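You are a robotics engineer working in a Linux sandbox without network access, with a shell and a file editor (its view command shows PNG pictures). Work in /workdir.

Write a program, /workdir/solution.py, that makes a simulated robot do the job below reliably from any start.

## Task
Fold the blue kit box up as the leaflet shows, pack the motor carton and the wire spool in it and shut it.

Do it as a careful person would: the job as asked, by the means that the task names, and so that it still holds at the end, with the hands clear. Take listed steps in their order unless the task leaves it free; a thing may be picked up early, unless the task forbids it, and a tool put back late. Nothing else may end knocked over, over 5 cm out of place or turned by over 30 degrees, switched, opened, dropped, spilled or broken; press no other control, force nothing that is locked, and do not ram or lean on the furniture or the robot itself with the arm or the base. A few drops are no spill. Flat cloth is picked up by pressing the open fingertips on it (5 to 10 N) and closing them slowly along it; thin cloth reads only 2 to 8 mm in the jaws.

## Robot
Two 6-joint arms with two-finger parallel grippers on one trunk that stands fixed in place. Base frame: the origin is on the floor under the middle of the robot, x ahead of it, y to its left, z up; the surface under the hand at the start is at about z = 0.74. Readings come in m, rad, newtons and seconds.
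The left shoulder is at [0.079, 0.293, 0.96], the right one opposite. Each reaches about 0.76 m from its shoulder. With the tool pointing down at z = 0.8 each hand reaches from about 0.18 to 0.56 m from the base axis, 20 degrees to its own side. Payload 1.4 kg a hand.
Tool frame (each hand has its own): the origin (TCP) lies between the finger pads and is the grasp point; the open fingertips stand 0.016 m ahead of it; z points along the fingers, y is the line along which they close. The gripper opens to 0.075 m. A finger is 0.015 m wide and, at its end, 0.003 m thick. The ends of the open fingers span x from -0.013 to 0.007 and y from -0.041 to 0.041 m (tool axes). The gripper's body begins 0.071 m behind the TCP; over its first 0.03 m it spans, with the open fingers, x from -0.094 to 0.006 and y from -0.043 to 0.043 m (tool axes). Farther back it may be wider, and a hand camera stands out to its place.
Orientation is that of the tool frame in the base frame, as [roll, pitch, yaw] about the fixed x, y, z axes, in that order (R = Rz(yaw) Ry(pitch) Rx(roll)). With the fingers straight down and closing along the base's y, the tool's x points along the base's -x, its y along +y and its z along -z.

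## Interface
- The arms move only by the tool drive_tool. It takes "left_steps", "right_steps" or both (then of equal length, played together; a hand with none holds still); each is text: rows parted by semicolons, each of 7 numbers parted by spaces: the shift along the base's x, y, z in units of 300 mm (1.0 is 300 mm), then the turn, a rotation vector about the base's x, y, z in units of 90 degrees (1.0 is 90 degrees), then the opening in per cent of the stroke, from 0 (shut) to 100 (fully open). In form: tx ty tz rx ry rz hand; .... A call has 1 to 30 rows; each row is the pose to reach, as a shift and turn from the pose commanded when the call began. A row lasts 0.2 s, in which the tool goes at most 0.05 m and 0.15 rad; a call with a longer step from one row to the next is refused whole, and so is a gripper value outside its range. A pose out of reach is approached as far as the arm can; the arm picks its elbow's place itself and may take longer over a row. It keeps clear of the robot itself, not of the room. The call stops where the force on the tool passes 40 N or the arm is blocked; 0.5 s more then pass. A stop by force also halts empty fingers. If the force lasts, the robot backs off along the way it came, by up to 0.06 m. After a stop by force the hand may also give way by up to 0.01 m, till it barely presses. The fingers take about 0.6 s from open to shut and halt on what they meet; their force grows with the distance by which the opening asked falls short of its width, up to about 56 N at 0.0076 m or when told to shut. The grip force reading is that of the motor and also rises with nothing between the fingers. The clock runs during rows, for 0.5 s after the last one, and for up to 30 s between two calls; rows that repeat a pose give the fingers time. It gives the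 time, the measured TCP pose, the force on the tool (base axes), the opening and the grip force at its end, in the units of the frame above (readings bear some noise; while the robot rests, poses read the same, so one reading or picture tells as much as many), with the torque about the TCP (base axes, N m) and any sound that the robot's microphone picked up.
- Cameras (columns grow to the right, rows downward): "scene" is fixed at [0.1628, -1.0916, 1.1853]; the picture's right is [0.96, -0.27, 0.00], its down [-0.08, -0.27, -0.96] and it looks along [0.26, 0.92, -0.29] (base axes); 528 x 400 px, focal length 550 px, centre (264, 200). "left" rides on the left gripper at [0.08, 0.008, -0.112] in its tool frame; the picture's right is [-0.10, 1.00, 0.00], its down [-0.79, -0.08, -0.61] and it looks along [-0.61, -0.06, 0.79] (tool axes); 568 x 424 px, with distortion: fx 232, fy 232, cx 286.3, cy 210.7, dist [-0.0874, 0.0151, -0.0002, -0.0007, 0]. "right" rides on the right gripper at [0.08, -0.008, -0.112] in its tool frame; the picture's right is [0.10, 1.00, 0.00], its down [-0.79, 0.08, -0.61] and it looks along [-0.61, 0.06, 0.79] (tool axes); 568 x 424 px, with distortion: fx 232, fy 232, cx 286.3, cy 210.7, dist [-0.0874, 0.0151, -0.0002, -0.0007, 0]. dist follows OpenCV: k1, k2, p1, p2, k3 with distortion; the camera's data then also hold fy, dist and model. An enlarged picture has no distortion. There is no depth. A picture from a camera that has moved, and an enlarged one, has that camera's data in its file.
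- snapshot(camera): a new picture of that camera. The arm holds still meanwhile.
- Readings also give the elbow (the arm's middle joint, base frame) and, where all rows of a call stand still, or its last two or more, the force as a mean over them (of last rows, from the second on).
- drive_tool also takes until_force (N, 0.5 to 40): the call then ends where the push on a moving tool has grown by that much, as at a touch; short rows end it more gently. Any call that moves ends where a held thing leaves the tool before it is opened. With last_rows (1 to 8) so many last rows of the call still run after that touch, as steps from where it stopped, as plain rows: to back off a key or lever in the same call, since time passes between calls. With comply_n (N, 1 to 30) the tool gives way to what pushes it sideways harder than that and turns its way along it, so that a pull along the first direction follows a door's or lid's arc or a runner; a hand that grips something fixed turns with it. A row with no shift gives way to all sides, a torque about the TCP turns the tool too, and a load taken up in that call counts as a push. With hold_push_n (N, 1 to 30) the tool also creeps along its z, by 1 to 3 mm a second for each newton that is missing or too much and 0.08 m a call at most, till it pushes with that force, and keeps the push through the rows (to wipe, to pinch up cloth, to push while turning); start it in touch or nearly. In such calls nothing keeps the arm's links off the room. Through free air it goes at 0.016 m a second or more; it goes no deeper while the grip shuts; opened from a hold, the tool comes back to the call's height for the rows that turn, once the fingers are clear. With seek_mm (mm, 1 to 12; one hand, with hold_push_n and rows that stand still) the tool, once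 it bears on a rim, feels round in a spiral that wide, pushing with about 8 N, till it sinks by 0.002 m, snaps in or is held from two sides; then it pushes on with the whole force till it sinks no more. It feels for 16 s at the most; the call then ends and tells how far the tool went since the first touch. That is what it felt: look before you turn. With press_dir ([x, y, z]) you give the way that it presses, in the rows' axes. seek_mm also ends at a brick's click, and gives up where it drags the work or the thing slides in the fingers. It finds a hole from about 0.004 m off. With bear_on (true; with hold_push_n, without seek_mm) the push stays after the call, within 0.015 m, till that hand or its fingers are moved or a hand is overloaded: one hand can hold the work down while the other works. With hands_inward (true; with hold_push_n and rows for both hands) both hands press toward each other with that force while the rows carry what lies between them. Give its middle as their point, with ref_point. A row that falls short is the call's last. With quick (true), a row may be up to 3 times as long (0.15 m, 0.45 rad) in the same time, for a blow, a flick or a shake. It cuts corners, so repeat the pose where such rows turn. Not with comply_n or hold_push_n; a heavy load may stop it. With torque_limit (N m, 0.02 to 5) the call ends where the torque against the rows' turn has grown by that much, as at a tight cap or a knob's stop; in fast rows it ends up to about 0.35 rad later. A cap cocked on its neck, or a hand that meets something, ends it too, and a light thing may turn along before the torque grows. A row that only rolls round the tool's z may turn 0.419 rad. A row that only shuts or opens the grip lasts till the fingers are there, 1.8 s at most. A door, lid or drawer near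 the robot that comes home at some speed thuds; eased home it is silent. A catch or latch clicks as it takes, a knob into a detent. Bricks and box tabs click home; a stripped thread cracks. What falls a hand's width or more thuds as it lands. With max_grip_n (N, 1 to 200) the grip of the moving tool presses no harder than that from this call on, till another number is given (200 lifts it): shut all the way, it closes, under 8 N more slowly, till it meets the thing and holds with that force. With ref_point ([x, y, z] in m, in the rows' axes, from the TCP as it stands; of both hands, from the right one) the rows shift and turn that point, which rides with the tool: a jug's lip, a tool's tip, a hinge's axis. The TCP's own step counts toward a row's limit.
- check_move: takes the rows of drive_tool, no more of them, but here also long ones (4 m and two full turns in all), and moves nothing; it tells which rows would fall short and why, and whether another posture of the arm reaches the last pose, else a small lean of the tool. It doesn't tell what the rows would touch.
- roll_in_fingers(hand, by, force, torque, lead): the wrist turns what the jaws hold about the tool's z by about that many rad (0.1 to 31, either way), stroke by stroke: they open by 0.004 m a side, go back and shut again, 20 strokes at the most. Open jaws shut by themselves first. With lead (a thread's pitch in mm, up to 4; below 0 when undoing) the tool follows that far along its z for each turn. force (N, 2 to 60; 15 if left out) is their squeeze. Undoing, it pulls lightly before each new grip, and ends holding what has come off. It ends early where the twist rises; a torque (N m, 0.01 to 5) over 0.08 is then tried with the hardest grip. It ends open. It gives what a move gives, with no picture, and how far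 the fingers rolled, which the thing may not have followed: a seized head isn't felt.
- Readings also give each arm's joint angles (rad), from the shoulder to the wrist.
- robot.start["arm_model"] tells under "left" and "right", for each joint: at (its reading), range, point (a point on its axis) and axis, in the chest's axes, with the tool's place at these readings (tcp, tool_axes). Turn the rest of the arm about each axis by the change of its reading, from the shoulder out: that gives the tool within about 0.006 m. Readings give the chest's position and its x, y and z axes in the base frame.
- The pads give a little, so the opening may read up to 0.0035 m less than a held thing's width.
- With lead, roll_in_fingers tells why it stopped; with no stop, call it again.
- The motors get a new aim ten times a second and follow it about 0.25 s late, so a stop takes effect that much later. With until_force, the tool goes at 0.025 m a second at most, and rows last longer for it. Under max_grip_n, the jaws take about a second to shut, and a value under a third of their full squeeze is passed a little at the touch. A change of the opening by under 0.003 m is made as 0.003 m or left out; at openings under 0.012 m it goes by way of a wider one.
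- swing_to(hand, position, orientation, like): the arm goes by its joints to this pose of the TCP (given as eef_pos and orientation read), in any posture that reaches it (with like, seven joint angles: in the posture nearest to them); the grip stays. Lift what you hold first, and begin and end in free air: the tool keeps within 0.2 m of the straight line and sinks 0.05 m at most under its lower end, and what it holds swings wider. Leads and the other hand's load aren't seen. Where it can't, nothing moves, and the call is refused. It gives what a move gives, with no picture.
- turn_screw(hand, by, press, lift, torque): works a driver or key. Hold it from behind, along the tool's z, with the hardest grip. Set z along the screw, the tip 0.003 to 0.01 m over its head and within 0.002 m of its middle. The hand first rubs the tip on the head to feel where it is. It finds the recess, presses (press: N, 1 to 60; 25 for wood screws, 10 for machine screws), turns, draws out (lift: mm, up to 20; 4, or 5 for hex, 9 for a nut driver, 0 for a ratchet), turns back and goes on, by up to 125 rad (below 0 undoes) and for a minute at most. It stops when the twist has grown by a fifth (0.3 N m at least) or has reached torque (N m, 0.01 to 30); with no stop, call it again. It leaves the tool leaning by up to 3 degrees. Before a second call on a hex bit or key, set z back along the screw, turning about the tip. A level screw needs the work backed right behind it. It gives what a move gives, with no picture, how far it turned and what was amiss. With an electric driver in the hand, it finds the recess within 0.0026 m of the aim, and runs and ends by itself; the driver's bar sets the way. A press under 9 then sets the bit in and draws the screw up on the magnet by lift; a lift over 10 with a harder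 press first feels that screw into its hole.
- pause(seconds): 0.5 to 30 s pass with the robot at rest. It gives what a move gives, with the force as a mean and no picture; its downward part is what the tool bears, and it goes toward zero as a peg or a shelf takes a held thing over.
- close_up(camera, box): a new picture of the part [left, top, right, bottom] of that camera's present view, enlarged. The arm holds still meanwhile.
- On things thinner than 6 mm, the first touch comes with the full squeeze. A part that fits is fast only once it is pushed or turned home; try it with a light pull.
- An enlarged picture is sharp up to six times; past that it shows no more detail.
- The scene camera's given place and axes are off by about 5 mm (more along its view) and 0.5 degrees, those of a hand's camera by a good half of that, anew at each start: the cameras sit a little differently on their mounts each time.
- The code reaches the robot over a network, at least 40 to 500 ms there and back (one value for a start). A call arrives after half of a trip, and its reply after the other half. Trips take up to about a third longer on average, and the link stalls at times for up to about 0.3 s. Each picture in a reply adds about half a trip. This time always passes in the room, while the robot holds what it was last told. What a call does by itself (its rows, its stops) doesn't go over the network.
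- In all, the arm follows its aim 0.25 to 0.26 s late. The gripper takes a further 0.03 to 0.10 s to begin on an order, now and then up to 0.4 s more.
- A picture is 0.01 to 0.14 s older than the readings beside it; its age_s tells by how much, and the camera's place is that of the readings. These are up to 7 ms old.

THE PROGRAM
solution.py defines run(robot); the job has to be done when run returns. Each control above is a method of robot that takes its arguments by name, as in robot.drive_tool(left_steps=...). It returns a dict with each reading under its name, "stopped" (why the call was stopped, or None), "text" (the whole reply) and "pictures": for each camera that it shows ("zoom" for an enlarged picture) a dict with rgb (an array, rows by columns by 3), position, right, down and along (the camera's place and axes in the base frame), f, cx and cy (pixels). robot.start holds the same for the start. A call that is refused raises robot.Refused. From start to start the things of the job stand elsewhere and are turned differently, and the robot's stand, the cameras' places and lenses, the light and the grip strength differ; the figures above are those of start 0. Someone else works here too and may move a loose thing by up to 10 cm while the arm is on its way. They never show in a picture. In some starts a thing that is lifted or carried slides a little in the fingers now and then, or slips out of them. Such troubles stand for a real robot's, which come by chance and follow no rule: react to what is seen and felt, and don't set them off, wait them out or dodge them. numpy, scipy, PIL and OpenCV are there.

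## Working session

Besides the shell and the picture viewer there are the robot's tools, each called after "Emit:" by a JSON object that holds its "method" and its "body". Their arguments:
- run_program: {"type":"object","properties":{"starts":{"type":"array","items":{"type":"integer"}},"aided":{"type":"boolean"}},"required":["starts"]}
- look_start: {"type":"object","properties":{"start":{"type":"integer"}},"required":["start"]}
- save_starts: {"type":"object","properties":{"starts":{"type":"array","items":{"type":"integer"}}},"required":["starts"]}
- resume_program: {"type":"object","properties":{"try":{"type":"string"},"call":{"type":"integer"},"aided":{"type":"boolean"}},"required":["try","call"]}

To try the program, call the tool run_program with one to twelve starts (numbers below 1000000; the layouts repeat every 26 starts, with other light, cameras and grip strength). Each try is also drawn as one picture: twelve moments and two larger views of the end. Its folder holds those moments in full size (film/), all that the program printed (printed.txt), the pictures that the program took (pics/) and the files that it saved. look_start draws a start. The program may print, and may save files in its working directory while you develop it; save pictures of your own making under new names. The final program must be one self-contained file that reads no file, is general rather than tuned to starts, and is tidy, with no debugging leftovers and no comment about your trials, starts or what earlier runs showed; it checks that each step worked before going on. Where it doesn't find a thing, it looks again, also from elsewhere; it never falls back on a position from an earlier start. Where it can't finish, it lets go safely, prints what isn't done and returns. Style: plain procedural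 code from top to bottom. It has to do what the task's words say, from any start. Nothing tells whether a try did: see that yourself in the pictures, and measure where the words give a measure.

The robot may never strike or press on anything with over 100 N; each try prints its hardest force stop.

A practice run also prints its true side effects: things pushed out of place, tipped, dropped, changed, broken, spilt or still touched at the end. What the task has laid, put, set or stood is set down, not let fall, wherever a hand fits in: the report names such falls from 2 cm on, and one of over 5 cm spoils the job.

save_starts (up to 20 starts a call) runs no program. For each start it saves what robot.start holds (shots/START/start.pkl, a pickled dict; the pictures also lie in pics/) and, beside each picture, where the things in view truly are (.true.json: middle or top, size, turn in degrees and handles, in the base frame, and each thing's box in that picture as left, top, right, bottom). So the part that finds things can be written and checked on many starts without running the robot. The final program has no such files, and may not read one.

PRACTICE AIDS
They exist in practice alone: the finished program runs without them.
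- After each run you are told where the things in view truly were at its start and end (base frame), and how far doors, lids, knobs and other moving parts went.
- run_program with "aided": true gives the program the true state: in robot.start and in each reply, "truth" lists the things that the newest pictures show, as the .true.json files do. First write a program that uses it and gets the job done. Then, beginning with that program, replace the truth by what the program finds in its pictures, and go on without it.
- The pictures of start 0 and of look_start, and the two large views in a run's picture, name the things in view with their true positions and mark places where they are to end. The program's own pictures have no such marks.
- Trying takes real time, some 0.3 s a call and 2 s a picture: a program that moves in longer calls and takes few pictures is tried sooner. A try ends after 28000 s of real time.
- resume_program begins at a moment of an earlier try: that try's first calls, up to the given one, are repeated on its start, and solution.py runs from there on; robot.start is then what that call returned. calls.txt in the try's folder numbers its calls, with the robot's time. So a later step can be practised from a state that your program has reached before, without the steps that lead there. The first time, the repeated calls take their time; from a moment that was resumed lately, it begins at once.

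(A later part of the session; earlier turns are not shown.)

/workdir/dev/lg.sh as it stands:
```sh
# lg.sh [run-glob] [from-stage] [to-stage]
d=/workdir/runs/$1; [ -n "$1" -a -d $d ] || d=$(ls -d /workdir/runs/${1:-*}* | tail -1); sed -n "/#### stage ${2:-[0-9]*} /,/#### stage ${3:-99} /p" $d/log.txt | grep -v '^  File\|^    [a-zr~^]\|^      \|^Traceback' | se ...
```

```bash
cd /workdir; cat dev/harness.py; for r in 084_start0 084_start1 084_start8; do echo == $r; sh dev/lg.sh $r 7 9 | head -70; done
```

```text
# ---- dev harness
import pickle, time, sys, traceback
np.set_printoptions(precision=1, suppress=True, linewidth=220)
_LOG = open('log.txt', 'w'); _T = {}; _N = [0]
_SH = {'left side':'sL','right side':'sR','left front ear':'feL','right front ear':'feR','left back ear':'beL','right back ear':'beR','front':'fr','top':'top','inner':'in','back':'bk','flap':'flap','lid':'lid','left wing':'wL','right wing':'wR'}
_TN = {'front wall':'front','wall top':'top','inner wall':'inner','back wall':'back','lid flap':'flap','left lid wing':'left wing','right lid wing':'right wing'}
def say(*a): print(*a, file=_LOG, flush=True)
class _Robot:
    def __init__(s, r): s.r = r; s.start = r.start; s.Refused = r.Refused; s.up(r.start)
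    def up(s, rep):
        for t in rep.get('truth', []): _T[t['name']] = t
        _T['fresh'] = [t['name'] for t in rep.get('truth', [])]
    def __getattr__(s, k):
        def f(**kw):
            _N[0] += 1; rep = getattr(s.r, k)(**kw); s.up(rep)
            if k == 'drive_tool':
                odd = [l for l in rep['text'].split('\n') if ': [' not in l and not l.startswith(('time','left_','right_','truth','stops so far'))] + ([rep['stopped'][:90]] if rep['stopped'] and 'stopped in' not in rep['text'] else [])
                if odd: say('   !', _N[0], ' | '.join(odd)[:200])
            return rep
        return f
def _true():
    A = {_TN.get(k[13:], k[13:]): t['now'] for k, t in _T.items() if k != 'fresh' and 'now' in t and k in _T['fresh']}
    t = _T.get('blue kit box')
    return (None, A, 0) if t is None else (np.r_[np.array(t['centre'][:2]) * 1e3, wrap(t['yaw'] + 90)], A, t['tilt'])
def _state():
    p, A, tilt = _true()
    if p is None: return ''
    d = p - S.state[-3:] - getattr(S, 'off', 0); d[:2] = (box_frame()[0].T @ np.r_[d[:2], 0])[:2]
    last = getattr(S, 'lastA', {}); ch = {k: a for k, a in A.items() if abs(a - last.get(k, 0)) >= 1.5}; S.lastA = {**last, **ch}
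    return 'box(%.0f,%.0f,%.0f,t%.0f) ' % (*d, tilt) + ' '.join('%s=%.0f' % (_SH[k], a) for k, a in ch.items())
sys.path.insert(0, '/workdir/dev'); from coll import clearance
def _gap():
    g = clearance(forward, joints(LEFT), joints(RIGHT)); return 'GAP %.0f' % g if g < 0 else ''
_mt = move_together
def move_together(paths, **o):
    low = {h: min(inverse(h, *motor_pose(h, p, joints(h))[0][:2], joints(h))[1] for p in ps[-1:] + ps[:1]) for h, ps in paths.items()}
    ok = _mt(paths, **o)
    for h, ps in paths.items():
        say(' ', _N[0], HAND[h][0], '%.0f %.0f %.0f' % tuple(ps[-1][0]), '> %.0f %.0f %.0f' % tuple(fingertip(h)[0]), 'b%.0f,%.0f,%.0f' % tuple(box_frame()[0].T @ S.arm[h].bias) if length(S.arm[h].bias) > 0 else '',
            'F%.0f,%.0f,%.0f' % tuple(box_frame()[0].T @ reading(h, 'force')), 'g%.0f' % jaw_gap(h), _state(), '' if ok else 'CUT', 'REACH %.2f' % low[h] if low[h] < 0.04 else '', _gap())
    return ok
_tr = travel
def travel(h, pose, **o):
    mg = inverse(h, *motor_pose(h, pose)[0][:2])[1]; ok = _tr(h, pose, **o)
    say(' ', _N[0], HAND[h][0], 'travel %.0f %.0f %.0f' % tuple(pose[0]), '> %.0f %.0f %.0f' % tuple(fingertip(h)[0]), _state(), '' if ok else 'CUT', 'REACH %.2f' % mg if mg < 0.04 else '', _gap())
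    return ok
_dr = drive; _CALLS = open('calls.pkl', 'wb')
def drive(*a, **o):
    ok = _dr(*a, **o); pickle.dump((_N[0], pickle.dumps({k: v for k, v in vars(S).items() if k != 'robot'})), _CALLS); _CALLS.flush(); return ok
_sj = set_jaws
def set_jaws(h, gap, *a, **o):
    ok = _sj(h, gap, *a, **o); say(' ', _N[0], HAND[h][0], 'jaws %.0f > %.1f' % (gap, jaw_gap(h)), _state()); return ok
_mb = match_box; _F = []
def match_box(*a):
    f = _mb(*a); _F.append('%d/%.2f%s' % (f.count, f.quality, '' if f.trusted else '?')); return f
_lk = look
def look(h, *unknown, **o):
    _F.clear(); n = _N[0] + 1; keep = {k: v for k, v in vars(S).items() if k != 'robot'}
    keep = pickle.dumps((keep, h, unknown, o, n)); t0 = time.process_time()
    ok = _lk(h, *unknown, **o); p, A, tilt = _true(); e = ''
    pickle.dump((keep, p, A), _LOOKS); _LOOKS.flush()
    if p is not None:
        if o.get('moved') == 0.1: S.off = p - S.state[-3:]
        e = 'err %s ' % (S.state[-3:] - p + getattr(S, 'off', 0)) + ' '.join('%s %.0f/%.0f' % (_SH[k], S.angles[k], a) for k, a in A.items() if abs(S.angles[k] - a) > 3 or k in unknown)
    else: e = ' '.join('%s %.0f' % (_SH[k], S.angles[k]) for k in unknown)
    say('LOOK', n, HAND[h][0], *_F, 'ok' if ok else 'FAILED', S.state[-3:], e, 'cpu%.1f' % (time.process_time() - t0))
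    return ok
_fi = find_item
def find_item(h, name, *a):
    r = _fi(h, name, *a); t = _T.get('motor carton' if name == 'carton' else 'wire spool')
    say('ITEM', _N[0], name, r, '%.2f c%.2f' % (S.match[0], S.match[4]), 'true %s z%.0f t%s' % (np.r_[np.array(t['centre'][:2]) * 1e3, t['yaw']] - getattr(S, 'off', 0), t['centre'][2] * 1e3, t['tilt']) if t else '')
    return r
def zoom(point=(0, 0, 30), size=350):
    c = S.scene; d = to_base((np.array(point, float), np.eye(3), 0))[0] / 1e3 - c['position']; z = d @ c['along']
    u = c['cx'] + c['f'] * (d @ c['right']) / z; v = c['cy'] + c['f'] * (d @ c['down']) / z; w = c['f'] * size / 1e3 / z / 2; hh = w * 400 / 528
    S.robot.close_up(camera='scene', box=[int(max(0, u - w)), int(max(0, v - hh)), int(min(528, u + w)), int(min(400, v + hh))])
_LOOKS = open('looks.pkl', 'wb')
def run(robot):
    r = _Robot(robot); first = 0; t0 = time.time()
    if RESUME:
        if RESUME[1] > 40:
            f = open('/workdir/runs/%s/calls.pkl' % RESUME[0], 'rb')
            while _N[0] != RESUME[1]: _N[0], keep = pickle.load(f)
            keep = pickle.loads(keep); first = STOP - 1; STEPS[first] = ('exp', exp)
        else: keep, first, _N[0] = pickle.load(open('/workdir/runs/%s/stage%02d.pkl' % RESUME, 'rb'))
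        vars(S).update(keep); S.robot = r
        if not hasattr(S, 'locked'):
            S.locked = {'base'}
            if S.clicks: S.angles.update({'front': 90, 'top': 80, 'inner': 99, 'left side': 90, 'right side': 90, 'left front ear': 90, 'right front ear': 90}); S.locked |= {'front', 'top', 'inner', 'left side', 'right side', 'left front ear', 'right front ear'}
        for a in S.arm.values(): vars(a).setdefault('push', np.zeros(3)); vars(a).setdefault('adrift', True)
        S.reply = {**S.reply, **{k: v for k, v in robot.start.items() if k.startswith(('left', 'right'))}}
    else:
        begin(r); S.scene = {k: v for k, v in robot.start['pictures']['scene'].items() if k != 'rgb'}
        S.reply = {k: v for k, v in S.reply.items() if k != 'pictures'}
    summary = []
    for number, (text, step) in list(enumerate(STEPS))[first:STOP]:
        pickle.dump(({k: v for k, v in vars(S).items() if k != 'robot'}, number, _N[0]), open('stage%02d.pkl' % number, 'wb'))
        say('#### stage', number, text, 'call', _N[0], 'time', S.reply['time'], 'real %.0f' % (time.time() - t0)); tries = [0]
        def counted():
            tries[0] += 1
            if tries[0] > 1: say('#### again', number, 'call', _N[0])
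            if tries[0] > TRIES: raise Unfinished('dev limit')
            return step()
        try: done = attempt(counted)
        except Exception as e:
            say(traceback.format_exc()); print('stage', number, repr(e)[:150]); done = False
        if tries[0] > 1: summary.append('%d x%d' % (number, tries[0]))
        if not done: print('FAILED stage', number, text, 'call', _N[0]); break
    else:
        number += 1
        pickle.dump(({k: v for k, v in vars(S).items() if k != 'robot'}, number, _N[0]), open('stage%02d.pkl' % number, 'wb'))
    say('#### end', number, 'call', _N[0], 'time', S.reply['time'], 'real %.0f' % (time.time() - t0))
    print('end', number, 'calls', _N[0], 'retries', summary)
== 084_start0
#### stage 7 square the right side call 188 time 296.1 real 186
 189 l travel -63 87 106 > -64 88 107  
LOOK 190 l 261/0.90 ok [388.6 -6.7 2.3] err [-0.1 -0.6 -0.6] sR 61/61 cpu1.5
 191 l travel 10 40 78 > 8 39 79  
 192 l 10 40 11 > 11 39 14 F1,-1,1 g0  
 193 l 10 40 11 > 11 40 11 b-1,1,-3 F1,-0,1 g0  
 194 l 10 40 3 > 5 47 1 b-1,1,-3 F-2,1,15 g0  
 195 r travel -69 -82 106 > -69 -82 109  
LOOK 196 r 199/0.87 ok [388.9 -5.7 2.5] err [ 0.3 0.3 -0.4] cpu0.2
 197 r travel 0 -133 84 > -3 -130 88  
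 198 r 0 -129 32 > 1 -129 35 F0,1,1 g0  
 199 r 0 -59 20 > 1 -74 28 F-2,-4,3 g0  sR=119 
 200 r 0 -59 20 > 1 -73 27 F-2,-4,4 g0  sR=121 
 201 r 0 -59 20 > 1 -67 23 b0,5,-6 F-3,-5,5 g0  sR=135 
 202 r 0 -59 20 > 1 -67 23 b-0,8,-8 F3,-2,6 g0  feR=-2 beR=-2 
 203 r 0 -59 20 > 1 -66 22 b-0,11,-10 F-2,-5,6 g0  feR=-4 sR=137 beR=-4 
 205 r 0 -116 84 > -1 -114 81 F4,1,-1 g0  feR=-1 sR=80 beR=-1 
 206 r travel -70 -82 106 > -70 -83 106  
LOOK 207 r 137/0.83? 60/0.25? FAILED [388.9 -5.7 2.5] err [ 0.3 0.3 -0.4] sR 88/80 cpu2.9
 208 r travel -72 -132 104 > -73 -131 103  
LOOK 209 r 229/0.60 231/0.59 ok [388.9 -6.4 2.5] err [ 0.3 -0.3 -0.3] sR 80/80 cpu3.1
 210 r travel 0 -116 84 > -0 -115 85  
 211 r 0 -57 17 > -2 -59 17 F1,0,-0 g0  
 212 r 0 -57 17 > -2 -58 17 F-0,-0,0 g0  
 214 r 0 -116 84 > -1 -115 80 F3,1,-1 g0  sR=66 
 215 r travel -70 -82 106 > -69 -82 104  
LOOK 216 r 189/0.84 ok [389.2 -5.4 2.6] err [ 0.6 0.7 -0.3] sR 67/66 cpu1.5
 217 r travel 0 -116 84 > 2 -115 84  
 218 r 0 -56 15 > -0 -57 16 F-3,-2,2 g0  
 219 r 0 -56 15 > -0 -56 16 F1,-1,0 g0  
 220 r 0 -56 15 > 1 -55 16 b-0,-0,-1 F0,0,1 g0  
 222 r 0 -116 84 > -2 -115 80 F2,1,-1 g0  
 223 r travel -70 -82 106 > -68 -82 104  
LOOK 224 r 194/0.85 ok [389.3 -5.8 2.6] err [ 0.7 0.3 -0.3] sR 66/65 cpu1.3
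 225 r travel 0 -116 84 > -0 -114 85  
 226 l 4 45 85 > 2 47 81 F-2,2,-2 g0  
 227 l travel -46 308 150 > -45 306 149  
 228 l -45 306 159 > -46 306 156 F-0,-0,-1 g0  
 229 r 1 -115 95 > -0 -115 91 F-1,-0,-1 g0  
 230 r travel -72 -291 150 > -71 -291 150  
#### again 7 call 230
 231 l travel -62 88 106 > -59 88 109  
LOOK 232 l 261/0.88 ok [390. -4.9 2.7] err [ 1.4 1.1 -0.2] sR 65/65 cpu1.6
 233 l travel 10 40 78 > 8 40 79  
 234 l 10 40 11 > 11 39 14 F-3,-0,2 g0  
 235 l 10 40 11 > 11 39 13 b-1,1,-2 F3,-2,-0 g0  
 236 l 10 40 3 > 6 46 1 b-1,1,-2 F-0,0,15 g0  
 237 r travel -70 -82 106 > -68 -84 108  
LOOK 238 r 199/0.88 ok [389.9 -6.9 2.4] err [ 1.3 -0.8 -0.5] cpu0.2
 239 r travel 0 -133 84 > -2 -131 84  
 240 r 0 -129 32 > 2 -129 33 F-0,-0,2 g0  
 241 r 0 -59 20 > 2 -68 26 F-1,-3,3 g0  sR=129 
 242 r 0 -59 20 > 2 -68 26 F-1,-2,3 g0  
 243 r 0 -59 20 > 1 -65 24 b0,3,-6 F-2,-3,4 g0  sR=135 
 244 r 0 -59 20 > 1 -65 23 b0,5,-9 F-1,-4,7 g0  feR=-3 beR=-3 
 245 r 0 -59 20 > 1 -64 23 b0,7,-12 F-2,-4,7 g0  feR=-5 sR=137 beR=-5 
 247 r 0 -116 84 > -2 -114 80 F0,0,-1 g0  feR=-1 sR=81 beR=-1 
 248 r travel -69 -82 106 > -68 -82 105  
LOOK 249 r 134/0.82? 54/0.23? FAILED [389.9 -6.9 2.4] err [ 1.3 -0.8 -0.5] sR 88/81 cpu2.4
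 250 r travel -71 -133 104 > -72 -132 103  
LOOK 251 r 222/0.58 217/0.56 ok [389.2 -6.6 2.5] err [ 0.6 -0.5 -0.3] sR 82/81 cpu3.3
 252 r travel 0 -116 84 > -1 -115 86  
 253 r 0 -57 17 > 1 -56 32 F-2,-3,6 g0  feR=-3 sR=136 beR=-3 
 254 r 0 -57 17 > 1 -56 32 F-1,-1,6 g0  
 255 r 0 -57 17 > 2 -55 29 b-0,-0,-13 F0,-0,8 g0  feR=-9 sR=139 beR=-9 
 256 r 0 -57 17 > 2 -53 27 b-0,-1,-20 F-0,-1,11 g0  feR=-17 sR=143 beR=-17 
 257 r 0 -57 17 > 1 -53 27 b0,-2,-20 F-3,-1,10 g0  feR=-20 beR=-20 
 259 r 0 -116 84 > -4 -115 81 F-4,-1,-1 g0  feR=-8 sR=85 beR=-8 
 260 r travel -70 -82 106 > -70 -83 105  
LOOK 261 r 140/0.84? 29/0.23? FAILED [389.2 -6.6 2.5] err [ 0.6 -0.5 -0.3] feR -0/-8 sR 90/85 beR -2/-8 cpu2.9
== 084_start1
#### stage 7 square the right side call 177 time 332.3 real 194
 178 l travel -67 84 106 > -67 85 106  
LOOK 179 l 274/0.95 ok [389.6 8. -0.6] err [-0.4 0.3 -0.3] sR 61/61 cpu1.7
 180 l travel 10 40 78 > 10 39 79  
 181 l 10 40 11 > 11 39 13 F0,1,1 g0  
 182 l 10 40 3 > 6 45 2 F-3,0,15 g0  
 183 r travel -65 -85 106 > -63 -87 110  
LOOK 184 r 206/0.90 ok [389.1 8.6 -0.6] err [-0.9 0.8 -0.2] cpu0.3
 185 r travel 0 -133 84 > -1 -133 85  
 186 r 0 -129 32 > 3 -131 33 F-0,-0,1 g0  
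 187 r 0 -59 20 > -1 -77 25 F1,-4,3 g0  sR=114 
 188 r 0 -59 20 > -1 -77 25 F0,-4,3 g0  
 189 r 0 -59 20 > -1 -70 21 b-0,6,-5 F-1,-5,3 g0  sR=131 
 190 r 0 -59 20 > -1 -68 20 b-0,10,-5 F-2,-5,4 g0  sR=135 
 191 r 0 -59 20 > -1 -68 20 b-0,14,-5 F-1,-7,4 g0  feR=-2 beR=-2 
 193 r 0 -116 84 > -3 -116 80 F-0,-0,-2 g0  sR=80 
 194 r travel -65 -85 106 > -64 -85 107  
LOOK 195 r 140/0.90? 122/0.48? FAILED [389.1 8.6 -0.6] err [-0.9 0.8 -0.2] sR 88/80 cpu2.8
 196 r travel -64 -136 104 > -65 -136 102  
LOOK 197 r 364/0.91 ok [389.7 8.8 -0.8] err [-0.3 1. -0.4] sL 53/59 sR 78/80 cpu1.5
 198 r travel 0 -116 84 > -1 -115 85  
 199 r 0 -57 17 > -1 -60 17 F-1,-1,0 g0  
 200 r 0 -57 17 > -1 -59 17 F-0,-1,0 g0  
 202 r 0 -116 84 > -1 -116 82 F1,1,-1 g0  sR=66 
 203 r travel -65 -86 106 > -62 -86 105  
LOOK 204 r 201/0.91 ok [390. 8.1 -0.7] err [-0. 0.4 -0.3] sR 67/66 cpu1.3
 205 r travel 0 -116 84 > -1 -116 85  
 206 r 0 -56 15 > -0 -59 16 F-2,-0,0 g0  
 207 r 0 -56 15 > -1 -57 16 F0,-1,0 g0  
 209 r 0 -116 84 > -3 -116 80 F2,1,-0 g0  sR=64 
 210 r travel -65 -85 106 > -63 -87 106  
LOOK 211 r 204/0.91 ok [390. 8.1 -0.7] err [ 0. 0.4 -0.3] sR 65/64 cpu1.6
 212 r travel 0 -116 84 > -1 -117 86  
 213 l 5 44 85 > 5 44 82 F-2,0,-1 g0  
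 214 l travel -63 291 150 > -62 292 151  
 215 l -62 292 161 > -64 292 160 F1,0,-0 g0  
 216 r -0 -116 96 > -1 -118 92 F-0,-0,-1 g0  
 217 r travel -56 -309 150 > -55 -308 152  
#### again 7 call 217
 218 l travel -67 84 106 > -65 85 105  
LOOK 219 l 275/0.95 ok [389.6 7.9 -0.7] err [-0.4 0.2 -0.3] sR 64/64 cpu1.8
 220 l travel 10 40 78 > 9 40 79  
 221 l 10 40 11 > 11 40 14 F0,-0,1 g0  
 222 l 10 40 11 > 10 40 11 b-1,0,-3 F0,-0,1 g0  
 223 l 10 40 3 > 6 45 2 b-1,0,-3 F-1,1,16 g0  
 224 r travel -65 -85 106 > -63 -87 106  
LOOK 225 r 209/0.92 ok [390. 7.6 -0.8] err [ 0. -0.1 -0.4] cpu0.2
 226 r travel 0 -133 84 > -1 -134 86  
 227 r 0 -129 32 > 1 -133 34 F-3,-1,1 g0  
 228 r 0 -59 20 > -0 -67 26 F-3,-4,3 g0  sR=129 
 229 r 0 -59 20 > -0 -67 26 F-1,-3,2 g0  
 230 r 0 -59 20 > -0 -65 24 b0,3,-6 F-2,-4,4 g0  sR=136 
 231 r 0 -59 20 > -0 -64 23 b0,5,-9 F-2,-5,6 g0  feR=-4 beR=-4 
 232 r 0 -59 20 > -0 -64 22 b0,7,-12 F-3,-5,6 g0  feR=-6 sR=137 beR=-6 
 234 r 0 -116 84 > -3 -115 81 F-2,1,-2 g0  feR=-1 sR=82 beR=-1 
 235 r travel -65 -86 106 > -65 -85 107  
LOOK 236 r 147/0.91? 40/0.25? FAILED [390. 7.6 -0.8] err [ 0. -0.1 -0.4] sR 88/82 cpu2.3
 237 r travel -64 -136 104 > -65 -134 102  
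LOOK 238 r 365/0.93 ok [389.7 8.5 -0.8] err [-0.3 0.8 -0.4] sL 53/59 sR 80/82 cpu1.5
 239 r travel 0 -116 84 > -0 -116 85  
 240 r 0 -57 17 > 2 -57 31 F-3,-3,6 g0  feR=-3 sR=136 beR=-3 
 241 r 0 -57 17 > 2 -57 31 F0,-2,5 g0  
 242 r 0 -57 17 > 2 -56 29 b0,-0,-12 F-1,-2,10 g0  feR=-8 sR=139 beR=-8 
 243 r 0 -57 17 > 2 -54 26 b0,-1,-20 F-2,-3,11 g0  feR=-17 sR=143 beR=-17 
 244 r 0 -57 17 > 1 -53 26 b0,-1,-20 F-0,-1,11 g0  feR=-22 beR=-22 
 246 r 0 -116 84 > -3 -114 81 F-1,0,-1 g0  feR=-10 sR=86 beR=-10 
 247 r travel -65 -86 106 > -62 -85 106  
LOOK 248 r 158/0.81? 72/0.32? FAILED [389.7 8.5 -0.8] err [-0.3 0.8 -0.4] sL 53/59 feR -1/-10 sR 90/86 beR -1/-10 cpu2.8
 249 r travel -64 -136 104 > -65 -134 102  
LOOK 250 r 320/0.81 ok [390.1 8.5 -0.8] err [ 0.1 0.8 -0.4] sL 52/59 feR -1/-10 sR 83/86 beR -2/-10 cpu1.6
== 084_start8
#### stage 7 square the right side call 188 time 297.0 real 190
 189 l travel -70 82 106 > -71 81 107  
LOOK 190 l 266/0.93 ok [384.5 4.5 -2.7] err [-1.4 0.4 -0.8] sR 62/60 cpu1.5
 191 l travel 10 40 78 > 8 39 78  
 192 l 10 40 11 > 11 39 13 F2,-1,2 g0  
 193 l 10 40 3 > 6 45 2 F-1,-1,14 g0  
 194 r travel -62 -88 106 > -61 -88 109  
LOOK 195 r 211/0.91 ok [385. 5.2 -2.5] err [-0.9 1.1 -0.6] cpu0.2
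 196 r travel 0 -133 84 > -1 -133 86  
 197 r 0 -129 32 > 4 -131 34 F-0,-0,0 g0  
 198 r 0 -59 20 > -0 -74 26 F2,-3,1 g0  sR=123 
 199 r 0 -59 20 > -0 -74 26 F0,-3,4 g0  
 200 r 0 -59 20 > -0 -69 22 b-0,5,-5 F-2,-5,5 g0  sR=135 
 201 r 0 -59 20 > -0 -68 22 b-0,9,-7 F-2,-7,6 g0  beR=-3 feR=-3 
 202 r 0 -59 20 > -0 -68 21 b-0,12,-9 F-3,-7,6 g0  beR=-6 feR=-6 sR=137 
 204 r 0 -116 84 > -2 -114 81 F-4,-0,0 g0  beR=-1 feR=-1 sR=80 
 205 r travel -62 -88 106 > -59 -88 105  
LOOK 206 r 170/0.67 34/0.22? ok [386.3 13.4 -2.3] err [ 0.3 8.3 -0.4] sL 74/59 sR 107/80 cpu2.7
 207 l 4 36 85 > 1 37 82 F0,-0,-1 g0 box(0,-8,0,t0) 
 208 l travel -68 284 150 > -65 281 148 box(0,-8,0,t0) 
#### stage 8 square the left side call 208 time 332.2 real 217
 209 r travel -63 -87 106 > -62 -87 105 box(0,-8,0,t0) 
LOOK 210 r 215/0.69 213/0.68 ok [385.4 10.9 -2.2] err [-0.5 5.8 -0.3] fr -4/0 sL 71/59 sR 109/80 cpu3.2
 211 r travel 10 -40 78 > 7 -39 77 box(1,-6,0,t0) 
 212 r 10 -40 11 > 11 -39 13 F0,0,0 g0 box(1,-6,0,t0) 
 213 r 10 -40 3 > 8 -45 3 F-3,-2,16 g0 box(1,-6,0,t0) 
 214 l travel -69 82 106 > -67 84 107 box(1,-6,0,t0) 
LOOK 215 l 198/0.94 ok [384.4 4.6 -2.7] err [-1.6 -0.5 -0.8] cpu0.2
 216 l travel 0 133 84 > -3 130 86 box(2,1,1,t0) 
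 217 l 0 129 32 > 1 129 33 F0,1,1 g0 box(2,1,1,t0) 
 218 l 0 59 20 > -1 78 25 F-2,6,3 g0 box(2,1,1,t0) sL=113 
 219 l 0 59 20 > -1 78 25 F-0,5,4 g0 box(2,1,1,t0) 
 220 l 0 59 20 > -1 71 21 b0,-7,-5 F3,3,3 g0 box(2,1,1,t0) sL=133 
 221 l 0 59 20 > -1 70 20 b-0,-11,-6 F-2,5,4 g0 box(2,1,1,t0) sL=135 
 222 l 0 59 20 > -1 69 20 b-0,-15,-6 F-2,7,5 g0 box(2,1,1,t0) feL=-2 beL=-2 
 224 l 0 116 84 > -2 114 82 F-1,-1,-3 g0 box(2,-0,1,t0) sL=79 
 225 l travel -70 81 106 > -69 83 106 box(2,-0,1,t0) 
LOOK 226 l 172/0.78 ok [385.4 2.6 -3.1] err [-0.6 -1.6 -1.2] sL 117/79 cpu1.7
 227 r 8 -36 85 > 4 -36 82 F1,0,-1 g0 box(0,3,1,t0) 
 228 r travel -39 -305 150 > -38 -304 149 box(0,3,1,t0) 
#### stage 9 fold the left front ear in call 228 time 367.0 real 243
```

```bash
cd /workdir; for r in 085_start4 085_start5 085_start17; do echo == $r; sh dev/lg.sh $r 11 12 | awk '/jaws 0/{p=1} p' | head -42; done; for r in 084_start1 084_start3 084_start8; do echo == $r; sh dev/lg.sh $r 13 14 | awk '/jaws 0/{p=1} p' | head -24; done
```

```text
== 085_start4
 315 r jaws 0 > 8.3 box(4,2,0,t0) top=57
 316 r -67 -39 15 > -67 -41 15 F-1,-1,2 g12 box(4,2,0,t0) top=51 
 ! 317 stopped in row 6 (right hand): the held thing left the tool; the commanded pose is now the measured one
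 318 r -67 -39 15 > -69 -41 15 F-2,3,0 g9 box(4,2,0,t0) top=57 CUT 
 319 l 50 -3 85 > 54 2 73 F1,-0,-0 g0 box(-1,2,0,t0) 
 320 l 10 120 120 > 16 121 108 F-1,-1,0 g0 box(-1,2,0,t0) 
LOOK 321 l 170/0.79 ok [406.6 -13.9 88.1] err [ 5.3 -0.9 -0.3] cpu0.2
 323 l travel -58 90 85 > -59 90 87 box(1,5,0,t0) 
 324 l -59 90 87 > -59 90 88 F-0,-0,0 g0 box(1,5,0,t0) 
 325 l -71 70 56 > -70 72 58 F6,3,1 g0 box(1,5,0,t0) 
 326 l -71 70 56 > -69 70 55 b-1,-2,-2 F1,1,1 g0 box(1,5,0,t0) 
 327 l -71 70 56 > -72 68 57 b-2,-2,-1 F5,2,1 g0 box(1,5,0,t0) 
 328 l -71 70 56 > -72 68 57 b-1,-0,-2 F-0,0,0 g0 box(1,5,0,t0) 
 329 l -71 70 50 > -71 71 51 b-0,1,-2 F4,2,7 g0 box(1,5,0,t0) in=120 
 ! 330 stopped in row 4 (right hand): the held thing left the tool; the commanded pose is now the measured one
 331 l -71 70 50 > -75 69 54 b-0,1,-2 F1,0,-1 g0 box(1,4,0,t0) CUT 
 ! 332 stopped in row 12 (right hand): the held thing left the tool; the commanded pose is now the measured one
 333 l -71 70 50 > -79 71 53 b-0,1,-2 F-2,-1,1 g0 box(1,4,0,t0) top=61 in=118 CUT 
 334 r -71 -38 15 > -73 -38 12 F0,0,6 g9 box(1,4,0,t0) 
 ! 335 stopped in row 21 (left hand): the arm was blocked (hand on something outside); the commanded pose is now the measured one
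 336 l -71 70 50 > -86 81 45 b-0,1,-2 F0,-0,2 g0 box(1,4,0,t0) CUT 
 337 r -71 -38 15 > -72 -39 9 F0,-1,7 g9 box(1,4,0,t0) 
 ! 338 stopped in row 12 (left hand): the force on the tool passed its limit at 40 N (the readings are from after the stop); the commanded pose is now the measured one
 339 l -71 70 50 > -63 112 4 b-0,1,-2 F-0,-0,1 g0 box(2,3,-1,t0) CUT 
 340 r -71 -38 15 > -72 -39 8 F0,1,8 g9 box(2,3,-1,t0) 
 341 r -71 -38 15 > -72 -39 10 F1,-3,2 g9 box(2,3,-1,t0) 
 342 l -58 90 85 > -54 94 79 F-2,-1,-2 g0 box(2,3,0,t2) 
 344 l travel 10 120 120 > 11 121 119 box(1,3,0,t1) 
 345 l 10 120 120 > 11 121 120 F2,1,1 g0 box(1,3,0,t1) 
LOOK 346 l 157/0.75 ok [407. -13.5 87.8] err [ 3.7 -0.6 -0.6] top 57/61 cpu0.1
 347 l travel -58 90 85 > -57 88 86 box(0,4,1,t1) 
 348 l -57 88 86 > -56 88 85 F1,0,0 g0 box(0,4,1,t1) 
 349 l -71 70 56 > -70 72 58 F4,2,1 g0 box(0,4,1,t1) 
 350 l -71 70 56 > -70 70 55 b-0,-2,-2 F2,0,1 g0 box(0,4,1,t1) 
 351 l -71 70 50 > -70 71 51 b-0,-2,-2 F2,1,8 g0 box(0,4,1,t0) 
 352 l -71 70 50 > -70 74 47 b-0,-2,-2 F-1,-0,16 g0 box(0,4,1,t0) 
 353 l -71 70 50 > -68 78 41 b-0,-2,-2 F-1,-1,23 g0 box(0,4,1,t0) sR=89 top=77 in=103 sL=89 
 ! 354 heard: click, click
 354 r -73 -40 9 > -73 -40 5 F2,-1,7 g9 box(0,4,1,t0) top=81 in=100 
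 355 r -73 -40 9 > -73 -40 5 F-3,7,4 g9 box(0,4,1,t0) 
 356 l -58 90 85 > -58 90 83 F-4,-3,-2 g0 box(0,4,1,t0) 
 357 l travel 10 120 120 > 10 121 118 box(0,4,1,t0) 
== 085_start5
 286 r jaws 0 > 8.4 box(-1,6,0,t0) top=57
 287 r -71 -36 9 > -70 -37 7 F0,-1,2 g12 box(-1,6,0,t0) top=54 
 288 r -71 -36 9 > -72 -37 7 F-0,1,1 g10 box(-1,6,0,t0) top=58 
 289 l 57 -9 85 > 60 -4 76 F0,-0,-2 g0 box(-3,6,0,t0) 
 290 l 10 120 120 > 14 122 112 F-3,-3,-2 g0 box(-3,6,0,t0) top=59 bk=-0 
LOOK 291 l 160/0.77 ok [401.1 -16.1 88.1] err [ 4.2 0.2 -0.3] cpu0.1
 ! 292 stopped in row 1 (right hand): the held thing left the tool; the commanded pose is now the measured one
 293 l travel -58 90 85 > 15 118 109 box(-0,4,0,t0) in=120 CUT 
 294 l 15 118 109 > 15 118 109 F0,0,0 g0 box(-0,4,0,t0) 
 295 l -71 70 56 > -71 70 58 F4,1,0 g0 box(-0,4,0,t0) 
 296 l -71 70 56 > -71 71 56 b-0,0,-2 F2,-0,0 g0 box(-0,4,0,t0) 
 297 l -71 70 50 > -70 73 50 b-0,0,-2 F1,1,5 g0 box(-0,4,0,t0) 
 298 l -71 70 50 > -70 75 48 b-0,0,-2 F2,-0,16 g0 box(-0,4,0,t0) 
 299 l -71 70 50 > -65 78 43 b-0,0,-2 F2,-0,25 g0 box(-0,4,0,t1) top=73 in=108 
 ! 300 heard: click, click
 300 r -72 -40 7 > -73 -40 5 F0,-2,8 g9 box(-0,4,0,t0) sL=89 top=82 in=99 sR=89 
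 301 r -72 -40 7 > -73 -40 5 F-3,6,3 g9 box(-0,4,0,t0) 
 302 l -58 90 85 > -58 89 82 F-2,-1,-0 g0 box(-0,4,0,t0) 
 304 l travel 10 120 120 > 9 121 119 box(-0,4,0,t0) 
 305 l travel 314 82 150 > 312 83 150 box(-0,4,0,t0) 
 306 r -73 -40 6 > -73 -40 6 F-2,3,0 g9 box(1,4,0,t0) 
 307 r jaws 40 > 40.3 box(1,3,0,t0) top=80
 308 r -73 -40 91 > -71 -41 86 F-1,1,-3 g40 box(1,3,0,t0) 
#### stage 12 fold the left back ear in call 308 time 580.6 real 354
== 085_start17
 348 r jaws 0 > 7.0 box(9,3,1,t0) sL=86 feL=90 fr=91 top=6 in=133 sR=86 feR=90
 349 r -61 -45 42 > -60 -48 40 F-1,-0,4 g15 box(9,3,1,t0) sL=84 top=8 in=124 sR=84 
 350 r -61 -45 42 > -60 -47 42 F-2,2,5 g12 box(9,3,1,t0) 
 351 l 44 4 85 > 48 6 77 F-1,-3,-2 g0 box(-4,3,1,t0) in=128 
 353 r -145 -39 105 > -143 -39 96 F1,-1,-2 g42 box(2,8,1,t0) sL=80 feL=88 fr=44 top=2 in=74 sR=74 feR=81 
 354 l 48 6 87 > 53 8 77 F0,-0,-1 g0 box(2,8,1,t0) 
 356 l travel 306 82 150 > 305 84 148 box(2,8,1,t0) 
 357 r -143 -39 106 > -144 -42 98 F-1,-2,-1 g42 box(2,8,1,t0) 
 359 r travel -294 68 150 > -292 70 148 box(2,8,1,t0) 
#### again 11 call 359
 360 l travel 83 68 106 > 85 66 108 box(2,8,1,t0) 
LOOK 361 l 356/0.83 ok [397. -6.8 89.2] err [ 0. -0.5 -0.4] feL 91/88 fr 40/44 beR -5/-1 cpu0.2
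 362 l travel 55 0 78 > 54 -2 80  
 363 l 55 0 11 > 55 -2 13 F-1,-1,-1 g0  
 364 l 55 0 3 > 59 5 2 F1,2,16 g0  
 365 r travel -86 65 106 > -87 61 110  
LOOK 366 r 304/0.80 ok [397.5 -4.7 89.4] err [ 0.5 1.6 -0.3] beR -5/-1 cpu0.2
 367 r travel -145 -39 105 > -144 -38 107 box(-2,0,0,t0) 
 368 r -140 -39 46 > -143 -42 51 F-0,-0,2 g43 box(-2,0,0,t0) 
 369 r -140 -39 46 > -140 -39 46 b3,2,-4 F-0,2,1 g43 box(-2,0,0,t0) 
 370 r -77 -39 44 > -77 -38 44 b3,2,-4 F-2,3,1 g43 box(-2,0,0,t0) fr=76 in=84 feR=85 
 371 r -63 -39 42 > -61 -37 39 b3,2,-4 F-4,0,2 g43  feL=95 fr=91 feR=103 
 372 r -63 -39 42 > -61 -37 39 b3,2,-1 F-3,-1,2 g43  
 373 r -62 -39 38 > -59 -37 38 b3,2,-1 F-4,-2,4 g43  feL=114 fr=94 sR=76 feR=107 
 374 r -61 -39 32 > -59 -39 39 b3,1,-1 F-4,-2,6 g42  sL=79 feL=104 fr=92 in=86 feR=102 
 375 r -61 -39 32 > -58 -39 38 b3,1,-6 F-6,-1,6 g41  feL=106 fr=93 feR=104 
 ! 376 stopped in row 1 (right hand): the held thing left the tool; the commanded pose is now the measured one
 377 r -61 -39 25 > -58 -40 42 b3,1,-6 F-1,-1,0 g39 box(5,1,0,t0) feL=92 fr=86 top=4 in=90 feR=96 CUT 
 378 r -61 -39 25 > -53 -40 35 b3,1,-18 F-8,3,14 g40 box(5,1,0,t0) feL=99 fr=92 sR=78 feR=103 
 379 r -63 -39 22 > -54 -40 37 b3,1,-18 F-9,2,16 g35 box(5,1,0,t0) in=93 
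 380 r -63 -39 22 > -54 -40 36 b2,1,-20 F-9,4,15 g35 box(5,1,0,t0) 
 381 r -65 -39 19 > -55 -41 38 b2,1,-20 F-9,1,16 g30 box(5,1,1,t0) in=95 sR=80 
 382 r -65 -39 19 > -55 -41 38 b1,1,-20 F-9,4,16 g30 box(5,1,1,t0) 
 383 r -67 -39 18 > -56 -41 38 b1,1,-20 F-9,2,20 g26 box(5,1,1,t0) sL=80 feL=96 top=0 in=104 sR=82 feR=100 
 384 r -67 -39 18 > -57 -41 38 b1,1,-20 F-9,5,19 g25 box(5,1,1,t0) 
 ! 385 stopped in row 2 (right hand): the held thing left the tool; the commanded pose is now the measured one
 386 r -70 -39 15 > -61 -41 39 b1,1,-20 F-0,1,0 g18 box(6,2,0,t0) sL=84 feL=90 fr=90 top=7 in=122 sR=84 feR=90 CUT 
 387 r -70 -39 15 > -58 -41 33 b0,1,-20 F-6,0,18 g18 box(6,2,0,t0) top=12 
 388 r -72 -39 14 > -59 -41 31 b0,1,-20 F-6,3,18 g15 box(6,2,0,t0) sL=86 top=21 in=126 sR=86 
 389 r -72 -39 14 > -59 -40 31 b0,1,-20 F-6,2,16 g14 box(6,2,0,t0) top=24 
 390 r jaws 0 > 11.3 box(6,2,0,t0) top=36
 391 r -61 -41 31 > -61 -43 29 F-1,-2,3 g15 box(6,2,0,t0) top=30 
== 084_start1
 395 r jaws 0 > 8.3  sL=87 top=56
 396 r -70 -42 18 > -71 -43 16 F-1,2,3 g11  top=53 
 397 l 56 2 85 > 60 6 75 F-0,-0,-2 g0 box(-3,-0,-0,t0) in=121 
 398 l 10 120 120 > 14 122 113 F-1,-1,-1 g0 box(-3,-0,-0,t0) top=54 
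LOOK 399 l 193/0.85 ok [406.5 -17.1 87.8] err [4.5 0.2 0.2] cpu0.2
 401 l travel -58 90 85 > -59 91 86 box(-0,5,-0,t0) 
 402 l -59 91 86 > -58 91 87 F-0,-0,-0 g0 box(-0,5,-0,t0) 
 403 l -71 70 56 > -70 73 57 F5,2,1 g0 box(-0,5,-0,t0) 
 404 l -71 70 56 > -71 69 56 b-1,-3,-1 F2,1,-0 g0 box(-0,5,-0,t0) GAP -1
 405 l -71 70 50 > -70 71 50 b-1,-3,-1 F-2,0,6 g0 box(-0,5,-0,t0) 
 406 l -71 70 50 > -69 73 47 b-1,-3,-1 F0,1,15 g0 box(-0,5,-0,t0) top=57 in=119 
 ! 407 stopped in row 6 (right hand): the held thing left the tool; the commanded pose is now the measured one
 408 l -71 70 50 > -71 70 50 b-1,-3,-1 F-1,-1,1 g0 box(-0,5,1,t0) top=64 in=113 sR=88 CUT GAP -1
 ! 409 stopped in row 4 (right hand): the held thing left the tool; the commanded pose is now the measured one
 410 r -71 -38 16 > -74 -38 3 F-0,-0,-0 g10 box(-2,3,-0,t0) top=62 in=117 CUT 
 ! 411 heard: click, click
 411 l -71 70 50 > -66 78 37 b-1,-3,-1 F-1,-1,25 g0 box(-2,3,-0,t0) sL=89 top=82 in=99 
 412 r -71 -38 16 > -75 -37 4 F1,-1,-1 g10 box(-2,3,-0,t0) 
 413 l -58 90 85 > -58 88 82 F-3,-2,-1 g0 box(-1,3,-0,t0) 
 415 l travel 10 120 120 > 9 122 118 box(-2,3,-0,t0) 
 416 l travel 314 88 150 > 316 88 149 box(-2,3,-0,t0) 
 417 r -75 -37 4 > -75 -38 4 F-2,6,1 g10 box(-2,2,-0,t0) 
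 418 r jaws 40 > 40.0 box(-0,4,-0,t0) 
 419 r -73 -35 89 > -77 -36 84 F-1,2,-2 g40 box(-0,4,-0,t0) 
== 084_start3
 384 r jaws 0 > 8.2 box(2,0,0,t0) sR=87 top=57
 385 r -67 -41 16 > -68 -42 15 F-1,-0,3 g11 box(2,0,0,t0) top=54 in=121 
 386 l 53 3 85 > 57 6 75 F-1,-1,-2 g0 box(-4,0,0,t0) 
 387 l 10 120 120 > 16 120 113 F-3,-2,-0 g0 box(-4,0,0,t0) 
LOOK 388 l 168/0.78 ok [407.6 -14.2 88.4] err [5.9 0.8 0. ] cpu0.2
 390 l travel -58 90 85 > -57 89 87 box(-1,6,-0,t0) top=55 
 391 l -57 89 87 > -57 89 87 F-1,0,-1 g0 box(-1,6,-0,t0) 
 392 l -71 70 56 > -70 72 56 F-0,1,0 g0 box(-1,6,-0,t0) GAP -4
 393 l -71 70 56 > -71 69 57 b-1,-1,-0 F2,0,1 g0 box(0,6,-0,t0) GAP -6
 394 l -71 70 56 > -72 69 57 b-1,-0,-1 F-0,1,0 g0 box(0,6,-0,t0) GAP -7
 395 l -71 70 56 > -71 69 56 b-0,1,-3 F-1,0,0 g0 box(0,6,-0,t0) GAP -6
 396 l -71 70 50 > -69 72 50 b-0,1,-3 F3,0,6 g0 box(0,6,-0,t0) GAP -3
 397 l -71 70 50 > -69 74 47 b-0,1,-3 F-0,-1,16 g0 box(0,6,-0,t0) top=57 in=119 
 398 l -71 70 50 > -65 77 42 b-0,1,-3 F1,0,24 g0 box(0,6,-0,t0) top=69 in=109 sL=88 
 399 r -71 -36 15 > -72 -36 6 F-0,-0,4 g10 box(0,6,-0,t0) GAP -0
 400 l -71 70 50 > -63 78 38 b-0,1,-3 F-2,-1,26 g0 box(0,6,-0,t0) 
 401 r -71 -36 15 > -72 -36 4 F-1,-1,5 g11 box(0,6,-0,t0) 
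 402 l -71 70 50 > -63 79 37 b-0,1,-3 F-1,-0,28 g0 box(0,6,-0,t0) 
 403 r -71 -36 15 > -72 -36 3 F1,-1,7 g11 box(0,6,-0,t0) 
 ! 404 stopped in row 5 (left hand): the arm was blocked; the commanded pose is now the measured one
 405 l -71 70 50 > -70 70 49 b-0,1,-3 F2,1,2 g0 box(0,6,-0,t0) in=111 CUT GAP -2
 406 r -71 -36 15 > -72 -36 3 F-0,0,7 g10 box(0,6,-0,t0) GAP -2
 407 r -71 -36 15 > -72 -35 4 F0,-1,0 g10 box(0,6,-0,t0) GAP -3
 408 l -58 90 85 > -52 97 71 F-5,-2,-1 g0 box(0,6,-0,t0) 
== 084_start8
 340 r jaws 0 > 8.4 box(5,1,1,t0) top=56
 341 r -66 -41 14 > -66 -45 11 F2,-4,3 g13 box(5,1,1,t0) in=119 top=54 
 ! 342 stopped in row 2 (right hand): the held thing left the tool; the commanded pose is now the measured one
 343 l 51 -2 85 > 48 -4 7 F0,0,1 g0 box(-2,1,1,t0) top=58 CUT 
 344 l 10 120 120 > 14 120 111 F1,-1,-1 g0 box(-2,1,1,t0) 
LOOK 345 l 167/0.79 ok [409.9 -7.8 88.7] err [ 5. 0.1 -0.4] cpu0.2
 347 l travel -58 90 85 > -58 90 87 box(-0,5,0,t0) 
 348 l -58 90 87 > -58 90 87 F1,0,-1 g0 box(-0,5,0,t0) sR=88 
 349 l -71 70 56 > -69 73 57 F2,1,1 g0 box(-0,5,0,t0) sL=88 
 350 l -71 70 56 > -71 69 56 b-2,-3,-1 F2,1,0 g0 box(-0,5,0,t0) 
 351 l -71 70 50 > -70 71 50 b-2,-3,-1 F-0,0,7 g0 box(-0,5,0,t0) 
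 352 l -71 70 50 > -69 74 46 b-2,-3,-1 F1,1,15 g0 box(-0,5,0,t0) top=61 
 353 l -71 70 50 > -66 77 41 b-2,-3,-1 F-0,0,23 g0 box(-0,5,0,t0) in=105 top=75 
 ! 354 heard: click, click
 354 r -74 -40 11 > -74 -40 9 F-0,1,8 g9 box(-0,5,0,t0) in=98 top=82 
 355 r -74 -40 11 > -73 -40 9 F0,-1,2 g9 box(-0,5,0,t0) 
 356 l -58 90 85 > -59 88 83 F-1,-1,-2 g0 box(-0,5,0,t0) 
 357 l travel 10 120 120 > 9 120 119 box(-0,5,0,t0) 
 358 l travel 306 87 150 > 306 88 151 box(-0,5,0,t0) 
 359 r -74 -40 9 > -73 -40 10 F2,-3,1 g9 box(-0,5,0,t0) 
 360 r jaws 40 > 40.3 box(-0,5,0,t0) top=80
 361 r -74 -37 94 > -74 -36 90 F-2,3,-1 g40 box(-0,5,0,t0) 
#### stage 14 fold the left back ear in call 361 time 614.2 real 423
```

```bash
cd /workdir; grep -l "max_grip_n=3" runs/*/solution.py | tr '\n' ' '; f=$(grep -l "max_grip_n=3" runs/*/solution.py | tail -1); grep -n "max_grip_n=3" -B14 -A32 $f | cut -c1-150 | tail -60; for f in $(grep -l "max_grip_n=3" runs/*/solution.py); do d=$(dirname $f); echo $d $(grep -c "held thing" $d/log.txt) $(grep -c click $d/log.txt); done
```

```text
runs/059_start14/solution.py runs/060_start14/solution.py runs/061_start14/solution.py runs/062_start14/solution.py runs/063_start14/solution.py runs/064_start14/solution.py runs/065_start14/solution.py runs/066_start14/solution.py runs/067_start14/solution.py runs/068_start14/solution.py runs/069_start14/solution.py runs/070_start14/solution.py runs/071_start14/solution.py runs/072_start14/solution.py runs/073_start14/solution.py runs/074_start14/solution.py runs/075_start14/solution.py runs/076_start14/solution.py runs/077_start14/solution.py runs/078_start14/solution.py runs/079_start14/solution.py runs/080_start14/solution.py runs/081_start14/solution.py runs/082_start14/solution.py runs/083_start0/solution.py runs/083_start1/solution.py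 runs/083_start15/solution.py runs/083_start2/solution.py runs/083_start3/solution.py runs/083_start8/solution.py 1226-    curl = [straddle(-78, *row) for row in ((27, 46, 43), (24, 42, 43), (19, 37, 42), (15, 32, 39), (14, 27, 34),
1227-                                            (14, 22, 29), (14, 17, 24), (14, 7, 17), (14, 0, 12))]
1228-    inspect(LEFT)
1229-    if not hold_down(LEFT, (55, 0, CARD), upright(-80, 45, -165)):
1230-        return False
1231-    travel(RIGHT, lift[0])
1232-    settle(RIGHT, lift[1], 3)
1233-    move(RIGHT, *lift[2:], step=15)
1234-    for pose in curl:
1235-        push(RIGHT, pose, (4, 0, -3))
1236-        if correct(RIGHT, pose, (0, 0.5, 1), 0.7) > 3:
1237-            move(RIGHT, pose)
1238-    set_jaws(RIGHT, 0, 1)
1239-    relax(RIGHT)
1240:    push(RIGHT, shifted(fingertip(RIGHT), gap=0), -3 * Z, dwell=1, max_grip_n=3)
1241-    rolled = {"front": 90, "top": 57, "inner": 121, "left side": 90, "right side": 90,
1242-              "left front ear": 90, "right front ear": 90}
1243-    S.angles.update(rolled)
1244-    S.locked = {"base", *rolled}
1245-    if holds_wall():
1246-        rise(LEFT)
1247-    for _ in range(2):
1248-        if holds_wall() and not S.clicks:
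1249-            press_tabs_home()
1250-    if not S.clicks:
1251-        relax(RIGHT)
1252-        move(RIGHT, *curl[::-1], *lift[::-1], step=8, max_grip_n=200)
1253-        S.angles.update(front=50, top=28, inner=75)
1254-        S.locked = {"base"}
1255-        return False
1256-    park(LEFT)
1257-    let_go(RIGHT, 40, 85)
1258-    S.angles.update(top=80, inner=99)
1259-    return True
1260-
1261-
1262-def fold_back_ear(side):
1263-    name = HAND[side] + " back ear"
1264-    park(LEFT)
1265-    inspect(RIGHT, name)
1266-    if not hold_down(RIGHT, (-62, 10, 44), upright(-90, 50, 0)):
1267-        return False
1268-    if not roll_flap(LEFT, name, 106.5 * side, 36 if side == LEFT else 41, -side * V, 20 * (side == LEFT), 162,
1269-                     flip=side == RIGHT):
1270-        return False
1271-    inspect(LEFT, name)
1272-    rise(RIGHT, 100)
runs/059_start14 0 0
runs/060_start14 0 0
runs/061_start14 0 0
runs/062_start14 0 0
runs/063_start14 0 0
runs/064_start14 0 0
runs/065_start14 0 0
runs/066_start14 3 0
runs/067_start14 0 0
runs/068_start14 2 0
runs/069_start14 0 0
runs/070_start14 2 0
runs/071_start14 0 0
runs/072_start14 0 1
runs/073_start14 1 0
runs/074_start14 0 0
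runs/075_start14 0 0
runs/076_start14 2 0
runs/077_start14 2 1
runs/078_start14 0 0
runs/079_start14 0 0
runs/080_start14 0 0
runs/081_start14 0 0
runs/082_start14 0 0
runs/083_start0 4 0
runs/083_start1 0 1
runs/083_start15 0 0
runs/083_start2 0 0
runs/083_start3 2 1
runs/083_start8 0 0
```

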